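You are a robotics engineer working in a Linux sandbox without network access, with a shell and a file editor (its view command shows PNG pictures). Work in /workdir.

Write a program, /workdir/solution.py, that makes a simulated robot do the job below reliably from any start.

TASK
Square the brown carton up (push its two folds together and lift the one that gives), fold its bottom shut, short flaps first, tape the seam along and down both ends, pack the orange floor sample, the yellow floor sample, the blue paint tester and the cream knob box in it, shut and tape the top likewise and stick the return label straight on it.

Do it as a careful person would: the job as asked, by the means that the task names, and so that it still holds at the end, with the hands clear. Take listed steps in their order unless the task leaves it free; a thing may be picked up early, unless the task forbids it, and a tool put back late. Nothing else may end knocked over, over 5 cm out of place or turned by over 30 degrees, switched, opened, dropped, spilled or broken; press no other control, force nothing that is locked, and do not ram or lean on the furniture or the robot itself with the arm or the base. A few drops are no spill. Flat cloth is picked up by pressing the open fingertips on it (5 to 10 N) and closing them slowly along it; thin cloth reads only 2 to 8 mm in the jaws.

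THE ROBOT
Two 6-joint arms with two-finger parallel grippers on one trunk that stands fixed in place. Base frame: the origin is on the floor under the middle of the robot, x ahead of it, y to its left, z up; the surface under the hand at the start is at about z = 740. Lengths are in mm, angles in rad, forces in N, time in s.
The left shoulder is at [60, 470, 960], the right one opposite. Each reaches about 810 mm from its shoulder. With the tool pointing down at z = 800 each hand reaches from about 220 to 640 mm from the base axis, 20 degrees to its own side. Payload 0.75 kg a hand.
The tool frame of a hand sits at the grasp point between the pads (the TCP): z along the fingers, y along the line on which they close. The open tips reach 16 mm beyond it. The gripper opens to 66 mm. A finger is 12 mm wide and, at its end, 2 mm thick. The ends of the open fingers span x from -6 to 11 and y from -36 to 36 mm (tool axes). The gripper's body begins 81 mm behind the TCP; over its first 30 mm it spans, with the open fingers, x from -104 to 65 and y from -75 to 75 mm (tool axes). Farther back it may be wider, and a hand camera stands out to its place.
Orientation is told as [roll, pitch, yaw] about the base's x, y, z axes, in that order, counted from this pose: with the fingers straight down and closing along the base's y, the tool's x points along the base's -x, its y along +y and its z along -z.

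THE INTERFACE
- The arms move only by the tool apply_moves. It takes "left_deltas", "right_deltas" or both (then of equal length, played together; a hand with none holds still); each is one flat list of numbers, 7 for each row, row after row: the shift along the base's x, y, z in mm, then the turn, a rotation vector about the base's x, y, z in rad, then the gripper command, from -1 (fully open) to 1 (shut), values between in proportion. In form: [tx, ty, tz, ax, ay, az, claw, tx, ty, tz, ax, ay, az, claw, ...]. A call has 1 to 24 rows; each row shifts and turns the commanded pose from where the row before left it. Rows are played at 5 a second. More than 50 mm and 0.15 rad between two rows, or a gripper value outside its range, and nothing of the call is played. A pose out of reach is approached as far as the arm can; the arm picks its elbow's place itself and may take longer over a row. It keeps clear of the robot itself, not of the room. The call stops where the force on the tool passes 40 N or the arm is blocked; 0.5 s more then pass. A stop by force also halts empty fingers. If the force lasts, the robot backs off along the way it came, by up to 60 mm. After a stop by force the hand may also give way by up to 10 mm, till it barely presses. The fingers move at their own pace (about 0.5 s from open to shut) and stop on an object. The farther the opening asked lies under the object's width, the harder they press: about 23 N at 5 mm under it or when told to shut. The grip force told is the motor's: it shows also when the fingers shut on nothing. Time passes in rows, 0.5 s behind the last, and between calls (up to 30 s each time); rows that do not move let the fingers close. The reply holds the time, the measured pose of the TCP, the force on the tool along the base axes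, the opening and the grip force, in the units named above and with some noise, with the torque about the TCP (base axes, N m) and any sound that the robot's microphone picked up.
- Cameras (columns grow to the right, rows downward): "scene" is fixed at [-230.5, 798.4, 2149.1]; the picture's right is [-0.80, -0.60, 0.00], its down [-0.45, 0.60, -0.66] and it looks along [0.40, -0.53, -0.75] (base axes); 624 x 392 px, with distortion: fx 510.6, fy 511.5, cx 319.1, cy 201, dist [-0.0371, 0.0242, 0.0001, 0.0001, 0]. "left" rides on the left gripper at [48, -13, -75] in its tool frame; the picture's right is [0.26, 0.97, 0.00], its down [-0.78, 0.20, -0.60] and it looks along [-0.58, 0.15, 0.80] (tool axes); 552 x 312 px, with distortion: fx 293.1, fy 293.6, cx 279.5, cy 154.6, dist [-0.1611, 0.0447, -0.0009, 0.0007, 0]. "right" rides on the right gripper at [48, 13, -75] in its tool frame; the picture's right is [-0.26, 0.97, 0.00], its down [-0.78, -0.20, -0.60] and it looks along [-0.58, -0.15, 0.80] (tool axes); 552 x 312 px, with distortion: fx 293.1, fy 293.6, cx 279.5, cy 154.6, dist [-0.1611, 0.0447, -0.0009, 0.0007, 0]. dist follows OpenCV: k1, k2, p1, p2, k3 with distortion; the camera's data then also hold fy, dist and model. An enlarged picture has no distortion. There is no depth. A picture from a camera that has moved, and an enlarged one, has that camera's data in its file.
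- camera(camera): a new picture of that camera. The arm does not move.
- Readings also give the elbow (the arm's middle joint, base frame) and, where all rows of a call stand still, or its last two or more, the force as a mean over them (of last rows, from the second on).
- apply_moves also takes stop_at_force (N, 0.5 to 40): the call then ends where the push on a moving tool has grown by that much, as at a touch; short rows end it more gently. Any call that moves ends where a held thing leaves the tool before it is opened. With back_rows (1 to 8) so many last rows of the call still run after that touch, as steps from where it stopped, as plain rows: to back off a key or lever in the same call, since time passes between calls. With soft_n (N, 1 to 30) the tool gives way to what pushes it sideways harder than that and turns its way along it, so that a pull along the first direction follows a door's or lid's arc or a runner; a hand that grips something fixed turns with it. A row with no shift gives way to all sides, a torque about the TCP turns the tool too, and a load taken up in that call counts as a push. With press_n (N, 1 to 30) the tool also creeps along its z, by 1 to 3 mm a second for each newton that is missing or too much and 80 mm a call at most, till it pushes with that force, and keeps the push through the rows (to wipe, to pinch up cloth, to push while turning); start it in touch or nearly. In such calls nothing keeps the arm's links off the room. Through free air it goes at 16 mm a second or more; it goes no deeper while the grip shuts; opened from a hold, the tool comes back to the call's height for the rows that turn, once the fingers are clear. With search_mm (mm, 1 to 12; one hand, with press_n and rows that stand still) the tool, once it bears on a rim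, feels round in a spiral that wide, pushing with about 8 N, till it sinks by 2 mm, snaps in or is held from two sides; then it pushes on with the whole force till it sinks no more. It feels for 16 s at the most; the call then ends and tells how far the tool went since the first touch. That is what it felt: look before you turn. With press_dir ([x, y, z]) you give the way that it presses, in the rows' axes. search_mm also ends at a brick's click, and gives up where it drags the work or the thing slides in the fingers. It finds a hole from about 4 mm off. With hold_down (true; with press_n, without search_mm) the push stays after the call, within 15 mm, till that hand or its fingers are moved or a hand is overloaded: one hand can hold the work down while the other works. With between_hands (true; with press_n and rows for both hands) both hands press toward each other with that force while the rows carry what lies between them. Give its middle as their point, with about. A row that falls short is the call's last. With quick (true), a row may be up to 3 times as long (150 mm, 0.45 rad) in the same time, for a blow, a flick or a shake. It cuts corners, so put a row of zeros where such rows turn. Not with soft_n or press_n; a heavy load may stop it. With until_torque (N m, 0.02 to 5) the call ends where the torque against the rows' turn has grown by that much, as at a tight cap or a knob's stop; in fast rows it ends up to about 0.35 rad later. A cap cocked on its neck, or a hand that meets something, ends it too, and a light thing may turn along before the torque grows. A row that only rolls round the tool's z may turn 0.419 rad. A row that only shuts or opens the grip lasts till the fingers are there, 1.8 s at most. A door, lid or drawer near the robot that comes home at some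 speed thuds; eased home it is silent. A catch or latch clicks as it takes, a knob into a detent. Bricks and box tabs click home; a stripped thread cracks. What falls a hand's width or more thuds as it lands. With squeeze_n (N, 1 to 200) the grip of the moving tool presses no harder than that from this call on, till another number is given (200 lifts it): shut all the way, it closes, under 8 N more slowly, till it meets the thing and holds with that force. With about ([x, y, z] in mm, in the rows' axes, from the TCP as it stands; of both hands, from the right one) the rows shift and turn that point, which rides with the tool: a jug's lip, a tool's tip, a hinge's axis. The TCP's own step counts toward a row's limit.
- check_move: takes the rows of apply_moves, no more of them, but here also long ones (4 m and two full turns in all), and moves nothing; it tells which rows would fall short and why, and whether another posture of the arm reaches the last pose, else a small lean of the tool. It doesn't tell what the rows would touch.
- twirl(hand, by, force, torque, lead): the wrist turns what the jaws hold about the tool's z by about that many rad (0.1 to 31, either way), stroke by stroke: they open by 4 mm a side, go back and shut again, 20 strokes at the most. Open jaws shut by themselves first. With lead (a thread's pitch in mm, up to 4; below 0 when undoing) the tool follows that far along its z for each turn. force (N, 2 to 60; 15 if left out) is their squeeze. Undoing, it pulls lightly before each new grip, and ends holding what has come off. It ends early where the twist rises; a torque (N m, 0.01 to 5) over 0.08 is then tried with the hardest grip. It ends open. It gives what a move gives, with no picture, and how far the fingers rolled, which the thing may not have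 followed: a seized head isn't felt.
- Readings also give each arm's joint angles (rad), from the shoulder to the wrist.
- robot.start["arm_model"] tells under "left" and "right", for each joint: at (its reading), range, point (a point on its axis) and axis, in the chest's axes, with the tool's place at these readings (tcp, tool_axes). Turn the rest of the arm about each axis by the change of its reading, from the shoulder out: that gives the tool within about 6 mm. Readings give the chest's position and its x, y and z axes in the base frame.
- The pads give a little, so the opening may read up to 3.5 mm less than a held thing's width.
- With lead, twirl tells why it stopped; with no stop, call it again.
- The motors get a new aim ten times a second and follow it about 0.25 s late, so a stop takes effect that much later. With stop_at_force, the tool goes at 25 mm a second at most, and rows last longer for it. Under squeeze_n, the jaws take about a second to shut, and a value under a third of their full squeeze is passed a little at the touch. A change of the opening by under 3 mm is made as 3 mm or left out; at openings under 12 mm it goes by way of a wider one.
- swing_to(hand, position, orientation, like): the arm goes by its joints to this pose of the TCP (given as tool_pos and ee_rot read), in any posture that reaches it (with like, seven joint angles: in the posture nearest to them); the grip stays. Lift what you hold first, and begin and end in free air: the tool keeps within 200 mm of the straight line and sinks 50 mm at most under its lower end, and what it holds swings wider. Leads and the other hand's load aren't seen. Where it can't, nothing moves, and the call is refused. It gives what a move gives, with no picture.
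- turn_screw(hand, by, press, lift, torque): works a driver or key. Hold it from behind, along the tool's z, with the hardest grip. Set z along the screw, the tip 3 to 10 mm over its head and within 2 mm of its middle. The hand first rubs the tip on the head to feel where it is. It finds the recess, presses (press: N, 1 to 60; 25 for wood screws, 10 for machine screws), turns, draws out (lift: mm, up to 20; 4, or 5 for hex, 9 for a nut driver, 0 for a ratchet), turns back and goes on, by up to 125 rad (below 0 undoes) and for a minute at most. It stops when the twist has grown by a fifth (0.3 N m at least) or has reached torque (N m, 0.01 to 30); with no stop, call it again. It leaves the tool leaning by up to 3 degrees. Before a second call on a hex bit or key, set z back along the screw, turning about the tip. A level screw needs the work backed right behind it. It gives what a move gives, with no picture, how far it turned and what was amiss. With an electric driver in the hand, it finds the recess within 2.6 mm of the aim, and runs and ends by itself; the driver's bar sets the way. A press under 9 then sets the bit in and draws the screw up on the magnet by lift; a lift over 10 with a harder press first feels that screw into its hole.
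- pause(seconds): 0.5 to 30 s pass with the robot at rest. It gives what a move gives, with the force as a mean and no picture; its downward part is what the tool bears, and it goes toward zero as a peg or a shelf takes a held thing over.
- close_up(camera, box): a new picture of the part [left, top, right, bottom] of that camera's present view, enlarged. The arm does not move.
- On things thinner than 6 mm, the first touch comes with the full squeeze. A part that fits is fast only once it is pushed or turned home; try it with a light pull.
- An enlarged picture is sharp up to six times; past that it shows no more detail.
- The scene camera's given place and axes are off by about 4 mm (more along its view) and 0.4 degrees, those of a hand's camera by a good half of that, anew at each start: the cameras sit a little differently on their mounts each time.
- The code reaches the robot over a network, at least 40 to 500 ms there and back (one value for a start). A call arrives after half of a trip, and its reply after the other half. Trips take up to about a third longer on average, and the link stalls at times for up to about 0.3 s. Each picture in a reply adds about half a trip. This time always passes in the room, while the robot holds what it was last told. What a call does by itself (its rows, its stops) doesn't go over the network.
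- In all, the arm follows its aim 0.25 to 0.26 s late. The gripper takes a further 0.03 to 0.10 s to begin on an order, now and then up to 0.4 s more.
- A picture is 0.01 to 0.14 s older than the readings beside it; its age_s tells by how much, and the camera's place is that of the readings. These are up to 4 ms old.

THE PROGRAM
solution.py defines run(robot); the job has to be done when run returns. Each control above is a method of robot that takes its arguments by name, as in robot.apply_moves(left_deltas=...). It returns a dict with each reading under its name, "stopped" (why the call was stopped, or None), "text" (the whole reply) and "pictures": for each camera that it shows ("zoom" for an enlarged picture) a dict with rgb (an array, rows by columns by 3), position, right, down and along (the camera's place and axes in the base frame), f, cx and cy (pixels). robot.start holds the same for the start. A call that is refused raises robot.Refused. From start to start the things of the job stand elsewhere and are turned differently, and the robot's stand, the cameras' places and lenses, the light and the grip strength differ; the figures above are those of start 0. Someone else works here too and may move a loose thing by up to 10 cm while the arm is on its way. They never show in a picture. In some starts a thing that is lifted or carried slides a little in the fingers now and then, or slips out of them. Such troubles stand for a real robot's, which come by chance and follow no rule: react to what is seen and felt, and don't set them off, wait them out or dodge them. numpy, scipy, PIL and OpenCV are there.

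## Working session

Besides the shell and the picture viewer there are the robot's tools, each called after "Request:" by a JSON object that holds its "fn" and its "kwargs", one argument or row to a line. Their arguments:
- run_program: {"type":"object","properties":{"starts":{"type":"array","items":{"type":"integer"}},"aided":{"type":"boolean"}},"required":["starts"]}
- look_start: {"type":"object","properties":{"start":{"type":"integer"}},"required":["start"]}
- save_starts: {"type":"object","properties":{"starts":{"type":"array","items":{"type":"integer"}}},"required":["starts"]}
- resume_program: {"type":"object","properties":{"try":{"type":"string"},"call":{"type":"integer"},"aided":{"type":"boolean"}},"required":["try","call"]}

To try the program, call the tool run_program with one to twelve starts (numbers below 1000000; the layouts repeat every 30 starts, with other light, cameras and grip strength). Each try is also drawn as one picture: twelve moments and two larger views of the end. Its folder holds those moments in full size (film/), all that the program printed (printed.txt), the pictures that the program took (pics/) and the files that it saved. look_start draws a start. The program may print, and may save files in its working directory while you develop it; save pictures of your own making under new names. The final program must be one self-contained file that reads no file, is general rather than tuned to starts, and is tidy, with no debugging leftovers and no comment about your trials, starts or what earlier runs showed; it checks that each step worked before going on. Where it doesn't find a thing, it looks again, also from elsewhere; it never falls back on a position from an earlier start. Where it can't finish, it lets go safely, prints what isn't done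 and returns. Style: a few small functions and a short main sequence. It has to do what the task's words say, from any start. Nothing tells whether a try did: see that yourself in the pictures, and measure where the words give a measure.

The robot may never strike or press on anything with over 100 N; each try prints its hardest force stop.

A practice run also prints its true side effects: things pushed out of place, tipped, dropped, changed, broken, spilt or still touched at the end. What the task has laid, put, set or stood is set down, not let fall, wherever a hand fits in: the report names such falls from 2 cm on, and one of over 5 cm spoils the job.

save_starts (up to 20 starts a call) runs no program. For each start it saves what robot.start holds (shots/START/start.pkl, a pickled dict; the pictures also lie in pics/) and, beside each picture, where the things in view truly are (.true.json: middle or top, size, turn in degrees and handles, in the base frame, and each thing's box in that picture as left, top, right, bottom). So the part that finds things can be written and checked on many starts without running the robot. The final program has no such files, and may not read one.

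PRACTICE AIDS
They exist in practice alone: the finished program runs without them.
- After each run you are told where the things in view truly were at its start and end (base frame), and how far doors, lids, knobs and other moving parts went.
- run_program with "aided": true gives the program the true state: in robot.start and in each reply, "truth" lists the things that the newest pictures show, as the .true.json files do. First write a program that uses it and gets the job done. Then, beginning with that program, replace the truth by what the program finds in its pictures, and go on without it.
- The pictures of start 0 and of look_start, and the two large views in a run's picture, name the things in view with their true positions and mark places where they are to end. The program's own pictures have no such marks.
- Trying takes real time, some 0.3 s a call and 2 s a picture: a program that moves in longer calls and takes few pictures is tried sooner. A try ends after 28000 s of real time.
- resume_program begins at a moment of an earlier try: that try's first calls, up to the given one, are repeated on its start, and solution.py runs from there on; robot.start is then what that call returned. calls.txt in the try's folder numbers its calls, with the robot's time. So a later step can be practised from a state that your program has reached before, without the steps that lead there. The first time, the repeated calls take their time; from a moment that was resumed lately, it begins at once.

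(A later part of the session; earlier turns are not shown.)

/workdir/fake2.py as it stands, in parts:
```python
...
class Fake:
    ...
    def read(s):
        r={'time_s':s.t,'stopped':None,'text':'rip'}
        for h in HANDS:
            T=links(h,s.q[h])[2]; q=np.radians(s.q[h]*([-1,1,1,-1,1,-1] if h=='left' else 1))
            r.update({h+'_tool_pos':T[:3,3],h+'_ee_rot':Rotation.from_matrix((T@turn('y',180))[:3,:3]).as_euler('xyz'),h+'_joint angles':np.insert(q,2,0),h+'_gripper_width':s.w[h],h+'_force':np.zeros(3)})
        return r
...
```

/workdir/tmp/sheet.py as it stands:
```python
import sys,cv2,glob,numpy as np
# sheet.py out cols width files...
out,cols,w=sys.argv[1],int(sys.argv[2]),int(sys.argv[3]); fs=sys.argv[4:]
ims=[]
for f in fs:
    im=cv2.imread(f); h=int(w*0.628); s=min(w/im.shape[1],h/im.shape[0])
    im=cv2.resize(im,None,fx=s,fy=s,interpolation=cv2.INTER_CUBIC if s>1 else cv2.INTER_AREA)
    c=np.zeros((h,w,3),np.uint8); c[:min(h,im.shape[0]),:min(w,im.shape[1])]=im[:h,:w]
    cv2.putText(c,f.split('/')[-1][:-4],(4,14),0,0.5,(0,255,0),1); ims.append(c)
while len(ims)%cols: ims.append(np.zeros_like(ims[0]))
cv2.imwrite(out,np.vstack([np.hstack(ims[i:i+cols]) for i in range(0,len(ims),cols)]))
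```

Request:
{"fn": "resume_program", "kwargs": {
  "try": "120_start2031",
  "call": 287,
  "aided": true
}}

```text
start 2031: the program ran to its end; ended at 690 s after 12 calls; force stops 0; side effects: none; picture: runs/121_start2031/film.png
truly, at the start (base frame, mm): brown carton middle [400.0, 49.0, 742.0], turned -96.0 degrees; orange floor sample middle [315.0, 316.0, 750.0], turned 109.0 degrees; brown carton inside top [355.0, 54.0, 823.0], turned -96.0 degrees; yellow floor sample middle [450.0, 297.0, 750.0], turned 140.0 degrees; blue paint tester middle [624.0, 299.0, 760.0], turned 156.0 degrees; cream knob box middle [599.0, 33.0, 759.0], turned 176.0 degrees; return label middle [680.0, -283.0, 815.0], turned -66.0 degrees; brown carton back wall middle [383.0, -110.0, 751.0], turned to 178.0 degrees (shut 90.0, open 0.0); brown carton back bottom flap middle [292.0, -100.0, 751.0], turned to 0.0 degrees (shut 90.0, open 0.0); brown carton front bottom flap middle [309.0, 59.0, 742.0], turned to 0.0 degrees (shut 90.0, open 0.0); brown carton left bottom flap middle [316.0, 88.0, 748.0], turned to 0.0 degrees (shut 90.0, open 0.0); brown carton left wall middle [403.0, 79.0, 748.0], turned to 2.0 degrees (shut 90.0, open 0.0); brown carton back top flap middle [474.0, -119.0, 751.0], turned to 0.0 degrees (shut 90.0, open 0.0); brown carton front top flap middle [490.0, 40.0, 742.0], turned to 0.0 degrees (shut 90.0, open 0.0); brown carton left top flap middle [490.0, 70.0, 748.0], turned to 0.0 degrees (shut 90.0, open 0.0); red tape gun middle [425.0, -388.0, 769.0], turned 6.0 degrees
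truly, at the end (base frame, mm): brown carton middle [326.0, -134.0, 871.0], turned -45.0 degrees; orange floor sample middle [519.0, 371.0, 750.0], turned -180.0 degrees; yellow floor sample middle [450.0, 297.0, 750.0], turned 140.0 degrees; blue paint tester middle [624.0, 299.0, 760.0], turned 156.0 degrees; cream knob box middle [345.0, 370.0, 759.0], turned 180.0 degrees; return label middle [680.0, -283.0, 815.0], turned -66.0 degrees; red tape gun middle [370.0, -430.0, 769.0], turned -3.0 degrees; brown carton right wall middle [463.0, -155.0, 871.0], turned to 90.2 degrees (shut 90.0, open 0.0); brown carton right bottom flap middle [434.0, -126.0, 914.0], turned to 95.4 degrees (shut 90.0, open 0.0); brown carton right top flap middle [463.0, -155.0, 784.0], turned to 0.4 degrees (shut 90.0, open 0.0); brown carton front bottom flap middle [355.0, -105.0, 922.0], turned to 90.5 degrees (shut 90.0, open 0.0); brown carton front top flap middle [326.0, -134.0, 780.0], turned to -0.4 degrees (shut 90.0, open 0.0); label feeder middle [704.0, -272.0, 777.0], turned -66.0 degrees; brown carton back bottom flap middle [412.0, -46.0, 922.0], turned to 90.6 degrees (shut 90.0, open 0.0); brown carton left bottom flap middle [333.0, -25.0, 914.0], turned to 96.2 degrees (shut 90.0, open 0.0); brown carton back wall middle [441.0, -18.0, 871.0], turned to 89.8 degrees (shut 90.0, open 0.0)
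truly, parts that move: brown carton back wall turns from 90 (shut) to 0 (open) degrees: 178 at the start, 45 to 178 on the way, 89.8 at the end; brown carton back bottom flap turns from 90 (shut) to 0 (open) degrees: 0 at the start, -85.4 to 90.7 on the way, 90.6 at the end; brown carton front bottom flap turns from 90 (shut) to 0 (open) degrees: 0 at the start, -0.1 to 90.6 on the way, 90.5 at the end; brown carton left bottom flap turns from 90 (shut) to 0 (open) degrees: 0 at the start, -11 to 166.9 on the way, 96.2 at the end; brown carton left wall turns from 90 (shut) to 0 (open) degrees: 2 at the start, 2 to 135 on the way, 90.2 at the end; brown carton back top flap turns from 90 (shut) to 0 (open) degrees: 0 at the start, -1.3 to 4.6 on the way, 2.1 at the end; brown carton front top flap turns from 90 (shut) to 0 (open) degrees: 0 at the start, -2.6 to 4.8 on the way, -0.4 at the end; brown carton left top flap turns from 90 (shut) to 0 (open) degrees: 0 at the start, -0.2 to 0 on the way, -0.2 at the end
time_s: 684.7
left_tool_pos: [284.6, 403.1, 1077.1]
left_ee_rot: [0.03, -0.309, -0.031]
left_force: [1.2, -0.8, 0.8]
left_torque: [-0.06, -0.02, -0.03]
left_gripper_width: 0.0
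left_grip_force: 14.1
left_joint angles: [0.408, -0.6, 0.0, 2.084, -0.143, 1.382, 0.387]
left_elbow: [-49.9, 518.0, 1241.0]
right_tool_pos: [424.9, -411.9, 1017.9]
right_ee_rot: [0.046, 0.288, -3.108]
right_force: [6.7, 0.6, -2.5]
right_torque: [-0.02, 0.3, -0.03]
right_gripper_width: 21.8
right_grip_force: 19.9
right_joint angles: [0.209, -0.131, 0.0, 1.888, -0.106, 1.108, -2.927]
right_elbow: [80.0, -466.0, 1265.0]
right joints allow a turn about the tool's z of: [5.934, 0.0]
chest position: [0.1, 0.1, 960.0]
chest axes: [[1.0, 0.0, -0.0001], [0.0, 1.0, 0.0001], [0.0001, -0.0001, 1.0]]
0 None [424.2, -412.1, 1003.3] [1.5, 0.4, -1.3] 21.8 [{'name': 'red tape gun', 'centre': [462.0, -393.0, 964.0], 'size': [307.0, 125.0, 58.0], 'yaw': 0.0, 'tilt': 40, 'foot_top_z': [844.0, 1085.0], 'handles': [[391.0, -410.0, 1024.0]]}]
1 None [423.4, -412.0, 984.2] [-0.3, 0.5, -1.4] 21.8 [{'name': 'red tape gun', 'centre': [462.0, -393.0, 946.0], 'size': [307.0, 125.0, 58.0], 'yaw': 0.0, 'tilt': 40, 'foot_top_z': [826.0, 1066.0], 'handles': [[390.0, -410.0, 1005.0]]}]
2 None [426.2, -411.7, 965.2] [1.4, 0.7, 2.6] 22.0 [{'name': 'red tape gun', 'centre': [451.0, -385.0, 826.0], 'size': [307.0, 125.0, 58.0], 'yaw': -5.0, 'tilt': 39, 'foot_top_z': [711.0, 941.0], 'handles': [[368.0, -393.0, 873.0]]}]
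3 stopped in row 1 (right hand): the held thing left the tool; the commanded pose is now the measured one [427.0, -412.4, 960.2] [1.3, 0.1, 2.8] 0.0 [{'name': 'red tape gun', 'centre': [370.0, -430.0, 769.0], 'size': [307.0, 125.0, 58.0], 'yaw': -3.0, 'tilt': 0, 'foot_top_z': [740.0, 798.0], 'handles': [[276.0, -442.0, 769.0]]}]
time_s: 689.8
left_tool_pos: [284.5, 403.3, 1077.0]
left_ee_rot: [0.032, -0.309, -0.031]
left_force: [0.5, 0.6, 1.5]
left_torque: [-0.07, -0.06, -0.01]
left_gripper_width: 0.0
left_grip_force: 14.0
left_joint angles: [0.408, -0.6, 0.0, 2.084, -0.143, 1.384, 0.387]
left_elbow: [-49.9, 518.0, 1241.0]
right_tool_pos: [427.0, -412.4, 960.2]
right_ee_rot: [0.04, 0.321, -3.101]
right_force: [1.3, 0.1, 2.8]
right_torque: [-0.04, 0.13, 0.05]
right_gripper_width: 0.0
right_grip_force: 16.8
right_joint angles: [0.204, -0.089, 0.0, 2.051, -0.119, 0.871, -2.908]
right_elbow: [92.1, -462.9, 1263.9]
right j
```

```bash
cd /workdir; cp tmp/final_v2.py solution.py; d=$(ls -d runs/121_*); cat $d/printed.txt | cut -c1-900; ls $d/pics/*.png | tail -12; python3 tmp/sheet.py tmp/d.png 3 520 $(ls $d/pics/*.png | tail -9)
```

```text
time_s: 684.7
left_tool_pos: [284.6, 403.1, 1077.1]
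left_ee_rot: [0.03, -0.309, -0.031]
left_force: [1.2, -0.8, 0.8]
left_torque: [-0.06, -0.02, -0.03]
left_gripper_width: 0.0
left_grip_force: 14.1
left_joint angles: [0.408, -0.6, 0.0, 2.084, -0.143, 1.382, 0.387]
left_elbow: [-49.9, 518.0, 1241.0]
right_tool_pos: [424.9, -411.9, 1017.9]
right_ee_rot: [0.046, 0.288, -3.108]
right_force: [6.7, 0.6, -2.5]
right_torque: [-0.02, 0.3, -0.03]
right_gripper_width: 21.8
right_grip_force: 19.9
right_joint angles: [0.209, -0.131, 0.0, 1.888, -0.106, 1.108, -2.927]
right_elbow: [80.0, -466.0, 1265.0]
right joints allow a turn about the tool's z of: [5.934, 0.0]
chest position: [0.1, 0.1, 960.0]
chest axes: [[1.0, 0.0, -0.0001], [0.0, 1.0, 0.0001], [0.0001, -0.0001, 1.0]]
0 None [424.2, -412.1, 1003.3] [1.5, 0.4, -1.3] 21.8 [{'name': 'red tape gun', 'centre': [462.0, -393.0, 964.0], 'size': [307.0, 125.0, 58.0], 'yaw': 0.0, 'tilt': 40, 'foot_top_z': [844.0, 1085.0], 'handles': [[391.0, -410.0, 1024.0]]}]
1 None [423.4, -412.0, 984.2] [-0.3, 0.5, -1.4] 21.8 [{'name': 'red tape gun', 'centre': [462.0, -393.0, 946.0], 'size': [307.0, 125.0, 58.0], 'yaw': 0.0, 'tilt': 40, 'foot_top_z': [826.0, 1066.0], 'handles': [[390.0, -410.0, 1005.0]]}]
2 None [426.2, -411.7, 965.2] [1.4, 0.7, 2.6] 22.0 [{'name': 'red tape gun', 'centre': [451.0, -385.0, 826.0], 'size': [307.0, 125.0, 58.0], 'yaw': -5.0, 'tilt': 39, 'foot_top_z': [711.0, 941.0], 'handles': [[368.0, -393.0, 873.0]]}]
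3 stopped in row 1 (right hand): the held thing left the tool; the commanded pose is now the measured one [427.0, -412.4, 960.2] [1.3, 0.1, 2.8] 0.0 [{'name': 'red tape gun', 'centre': [370.0, -430.0, 769.0], 'size': [307.0, 125.0, 58.0], 'yaw': -3.0, 'tilt': 0, 'foot_top_z': [740.0, 798.0], 'handles': [[276.0, -442.0, 769.0]]}]
time_s: 689.8
left_tool_pos: [284.5, 403.3, 1077.0]
left_ee_rot: [0.032, -0.309, -0.031]
left_force: [0.5, 0.6, 1.5]
left_torque: [-0.07, -0.06, -0.01]
left_gripper_width: 0.0
left_grip_force: 14.0
left_joint angles: [0.408, -0.6, 0.0, 2.084, -0.143, 1.384, 0.387]
left_elbow: [-49.9, 518.0, 1241.0]
right_tool_pos: [427.0, -412.4, 960.2]
right_ee_rot: [0.04, 0.321, -3.101]
right_force: [1.3, 0.1, 2.8]
right_torque: [-0.04, 0.13, 0.05]
right_gripper_width: 0.0
right_grip_force: 16.8
right_joint angles: [0.204, -0.089, 0.0, 2.051, -0.119, 0.871, -2.908]
right_elbow: [92.1, -462.9, 1263.9]
right j
runs/121_start2031/pics/333_scene.png
runs/121_start2031/pics/334_right.png
runs/121_start2031/pics/335_left.png
runs/121_start2031/pics/336_zoom.png
runs/121_start2031/pics/338_zoom.png
runs/121_start2031/pics/340_zoom.png
runs/121_start2031/pics/342_zoom.png
runs/121_start2031/pics/344_zoom.png
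```

View /workdir/tmp/d.png

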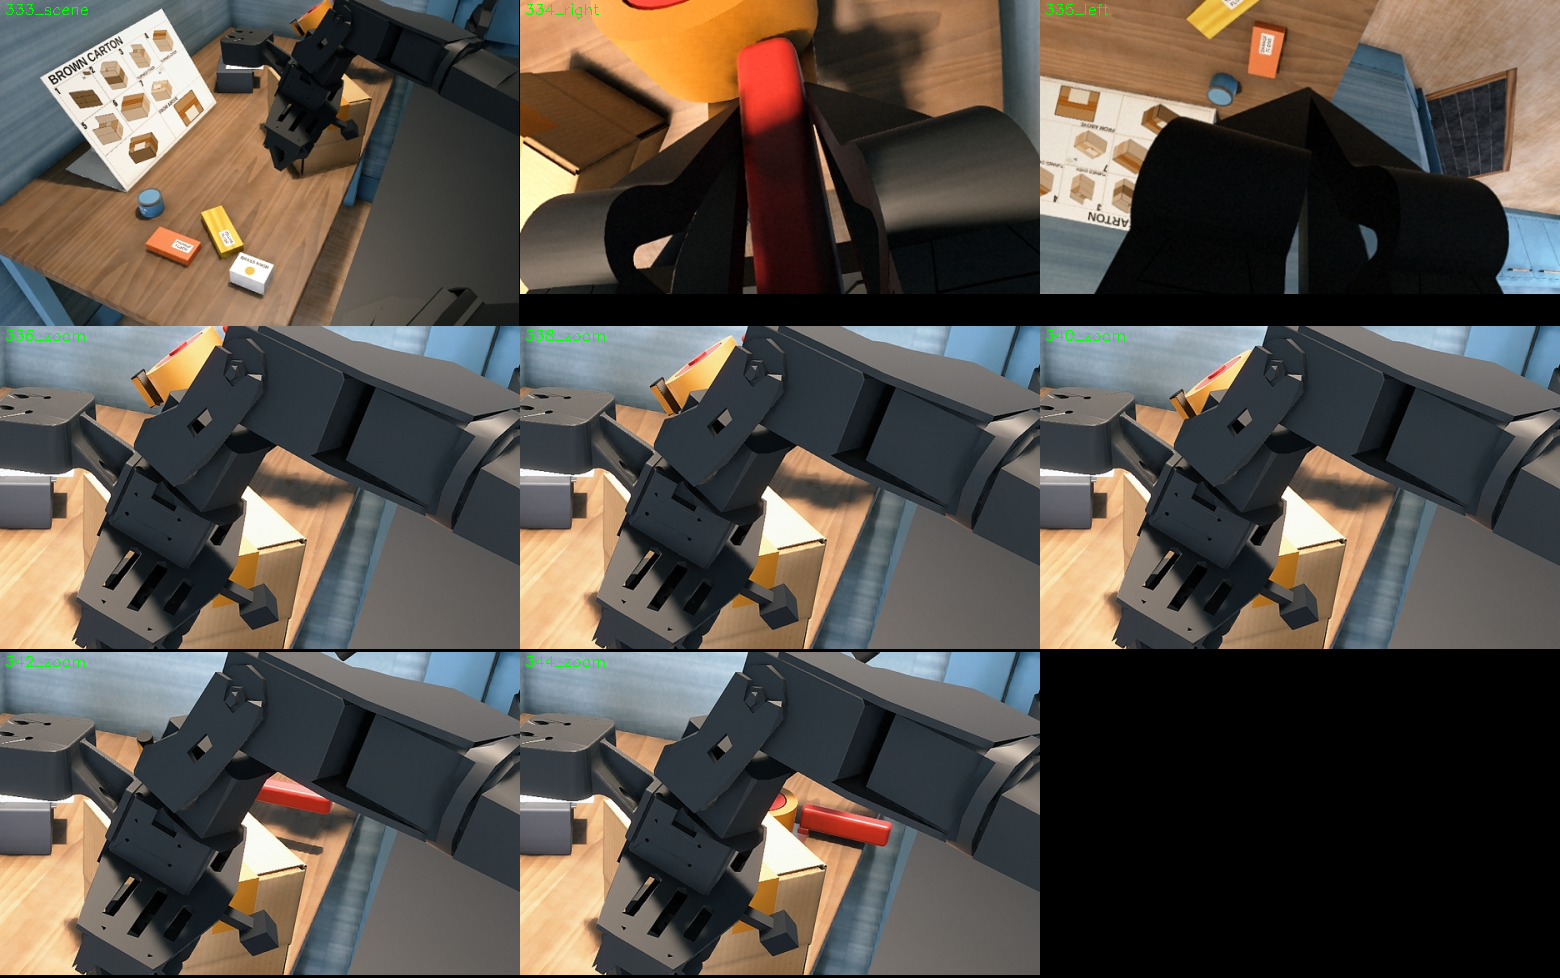

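```bash
cd /workdir; timeout 60 python3 - <<'E'
for s in [2025,2026,2027,2028,2029,2030,2031,2032,2033,2034,2036,2044]:
    calls=[l.split() for l in open(f'runs/120_start{s}/calls.txt')]
    calls=[(int(c[0]),float(c[1]),c[3]) for c in calls if len(c)>3 and c[0].isdigit()]
    run=0
    for i,c in enumerate(calls):
        if c[2]=='apply_moves': run+=1
        else:
            if run>=30 and c[1]>450 and calls[i-run-3][2]=='close_up': print(s,c[0],run,[round(calls[k][1]-calls[k-1][1],1) for k in range(i-14,i)])
            run=0
E
cmp solution.py runs/120_start2025/solution.py && echo "solution.py is the tested file"; python3 -c "import ast;ast.parse(open('solution.py').read())"
```

```text
2025 314 38 [1.3, 5.7, 1.7, 2.3, 1.8, 5.2, 4.2, 5.8, 3.7, 1.8, 3.1, 1.7, 1.7, 4.3]
2025 569 36 [1.3, 5.7, 1.5, 2.3, 2.0, 5.5, 4.3, 5.7, 5.2, 1.8, 3.4, 1.8, 1.7, 4.1]
2026 318 43 [4.9, 4.1, 5.5, 4.5, 1.7, 0.9, 1.6, 0.9, 1.7, 1.1, 5.5, 4.4, 1.1, 4.1]
2026 599 37 [1.2, 5.7, 1.7, 2.1, 1.7, 5.5, 4.1, 5.5, 2.6, 1.7, 2.9, 1.5, 1.5, 3.9]
2027 305 41 [1.2, 5.3, 1.4, 1.9, 1.6, 4.8, 4.2, 5.4, 2.6, 1.5, 4.4, 1.3, 1.4, 2.7]
2027 560 41 [1.0, 5.4, 1.1, 2.0, 1.5, 5.2, 4.0, 5.3, 3.2, 1.6, 4.5, 1.4, 1.3, 3.6]
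2027 654 41 [0.9, 5.4, 0.9, 2.0, 1.6, 5.1, 4.0, 5.4, 3.1, 1.6, 4.3, 1.4, 1.3, 3.6]
2028 355 40 [5.4, 1.6, 2.0, 1.6, 5.2, 4.0, 5.5, 5.4, 3.6, 1.6, 4.4, 1.4, 1.4, 4.0]
2028 607 43 [5.4, 1.2, 2.0, 1.6, 5.4, 4.0, 5.5, 5.4, 4.0, 1.6, 4.4, 1.4, 1.4, 3.8]
2029 293 37 [1.1, 5.4, 1.8, 2.1, 1.6, 4.8, 4.1, 5.4, 4.5, 1.6, 2.8, 1.4, 1.6, 4.0]
2029 539 37 [1.2, 5.5, 1.4, 2.0, 1.7, 5.2, 4.1, 5.4, 4.1, 1.6, 2.8, 1.5, 1.4, 3.9]
2030 285 40 [1.4, 5.8, 2.1, 2.4, 1.9, 5.2, 4.4, 5.9, 4.8, 2.0, 4.8, 1.8, 1.8, 4.4]
2030 550 38 [1.4, 5.8, 1.4, 2.3, 2.0, 5.6, 4.4, 5.9, 4.3, 2.0, 4.8, 1.9, 1.7, 4.2]
2031 298 45 [4.9, 4.1, 5.5, 4.7, 1.8, 0.9, 1.6, 0.9, 1.7, 1.1, 5.5, 2.5, 1.1, 4.2]
2032 324 43 [5.3, 4.0, 2.0, 1.5, 4.8, 3.4, 5.4, 2.5, 1.7, 3.6, 1.3, 1.4, 5.4, 0.8]
2032 591 41 [1.0, 5.4, 0.9, 2.0, 1.6, 5.1, 4.0, 5.4, 2.6, 1.5, 4.4, 1.4, 1.3, 3.8]
2033 301 37 [1.2, 5.4, 1.6, 2.0, 1.7, 4.8, 4.0, 5.4, 4.2, 1.6, 2.8, 1.4, 1.4, 4.0]
2033 566 35 [1.1, 5.5, 2.1, 2.0, 1.6, 5.3, 4.1, 5.4, 4.4, 1.6, 2.8, 1.4, 1.4, 3.8]
2034 282 39 [5.4, 2.2, 2.0, 1.6, 4.8, 4.0, 5.5, 4.8, 1.6, 4.3, 1.4, 1.4, 5.5, 0.7]
2034 572 38 [1.2, 5.4, 1.2, 2.0, 1.5, 5.3, 3.9, 5.5, 4.3, 1.6, 4.4, 1.4, 1.3, 3.8]
2036 288 35 [1.3, 5.6, 2.9, 2.0, 1.7, 4.8, 4.2, 5.5, 2.8, 1.7, 2.8, 1.4, 1.5, 4.1]
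2036 553 41 [5.3, 4.1, 5.6, 2.8, 1.6, 0.8, 1.6, 0.9, 1.6, 1.1, 5.4, 4.5, 1.0, 3.9]
2044 292 35 [1.5, 5.7, 3.1, 2.5, 2.0, 5.1, 4.4, 5.7, 5.2, 1.9, 3.2, 1.7, 1.7, 4.3]
2044 553 36 [1.3, 5.8, 2.5, 2.4, 2.0, 5.8, 4.4, 5.8, 4.7, 1.9, 3.2, 1.7, 1.7, 4.2]
solution.py is the tested file
```

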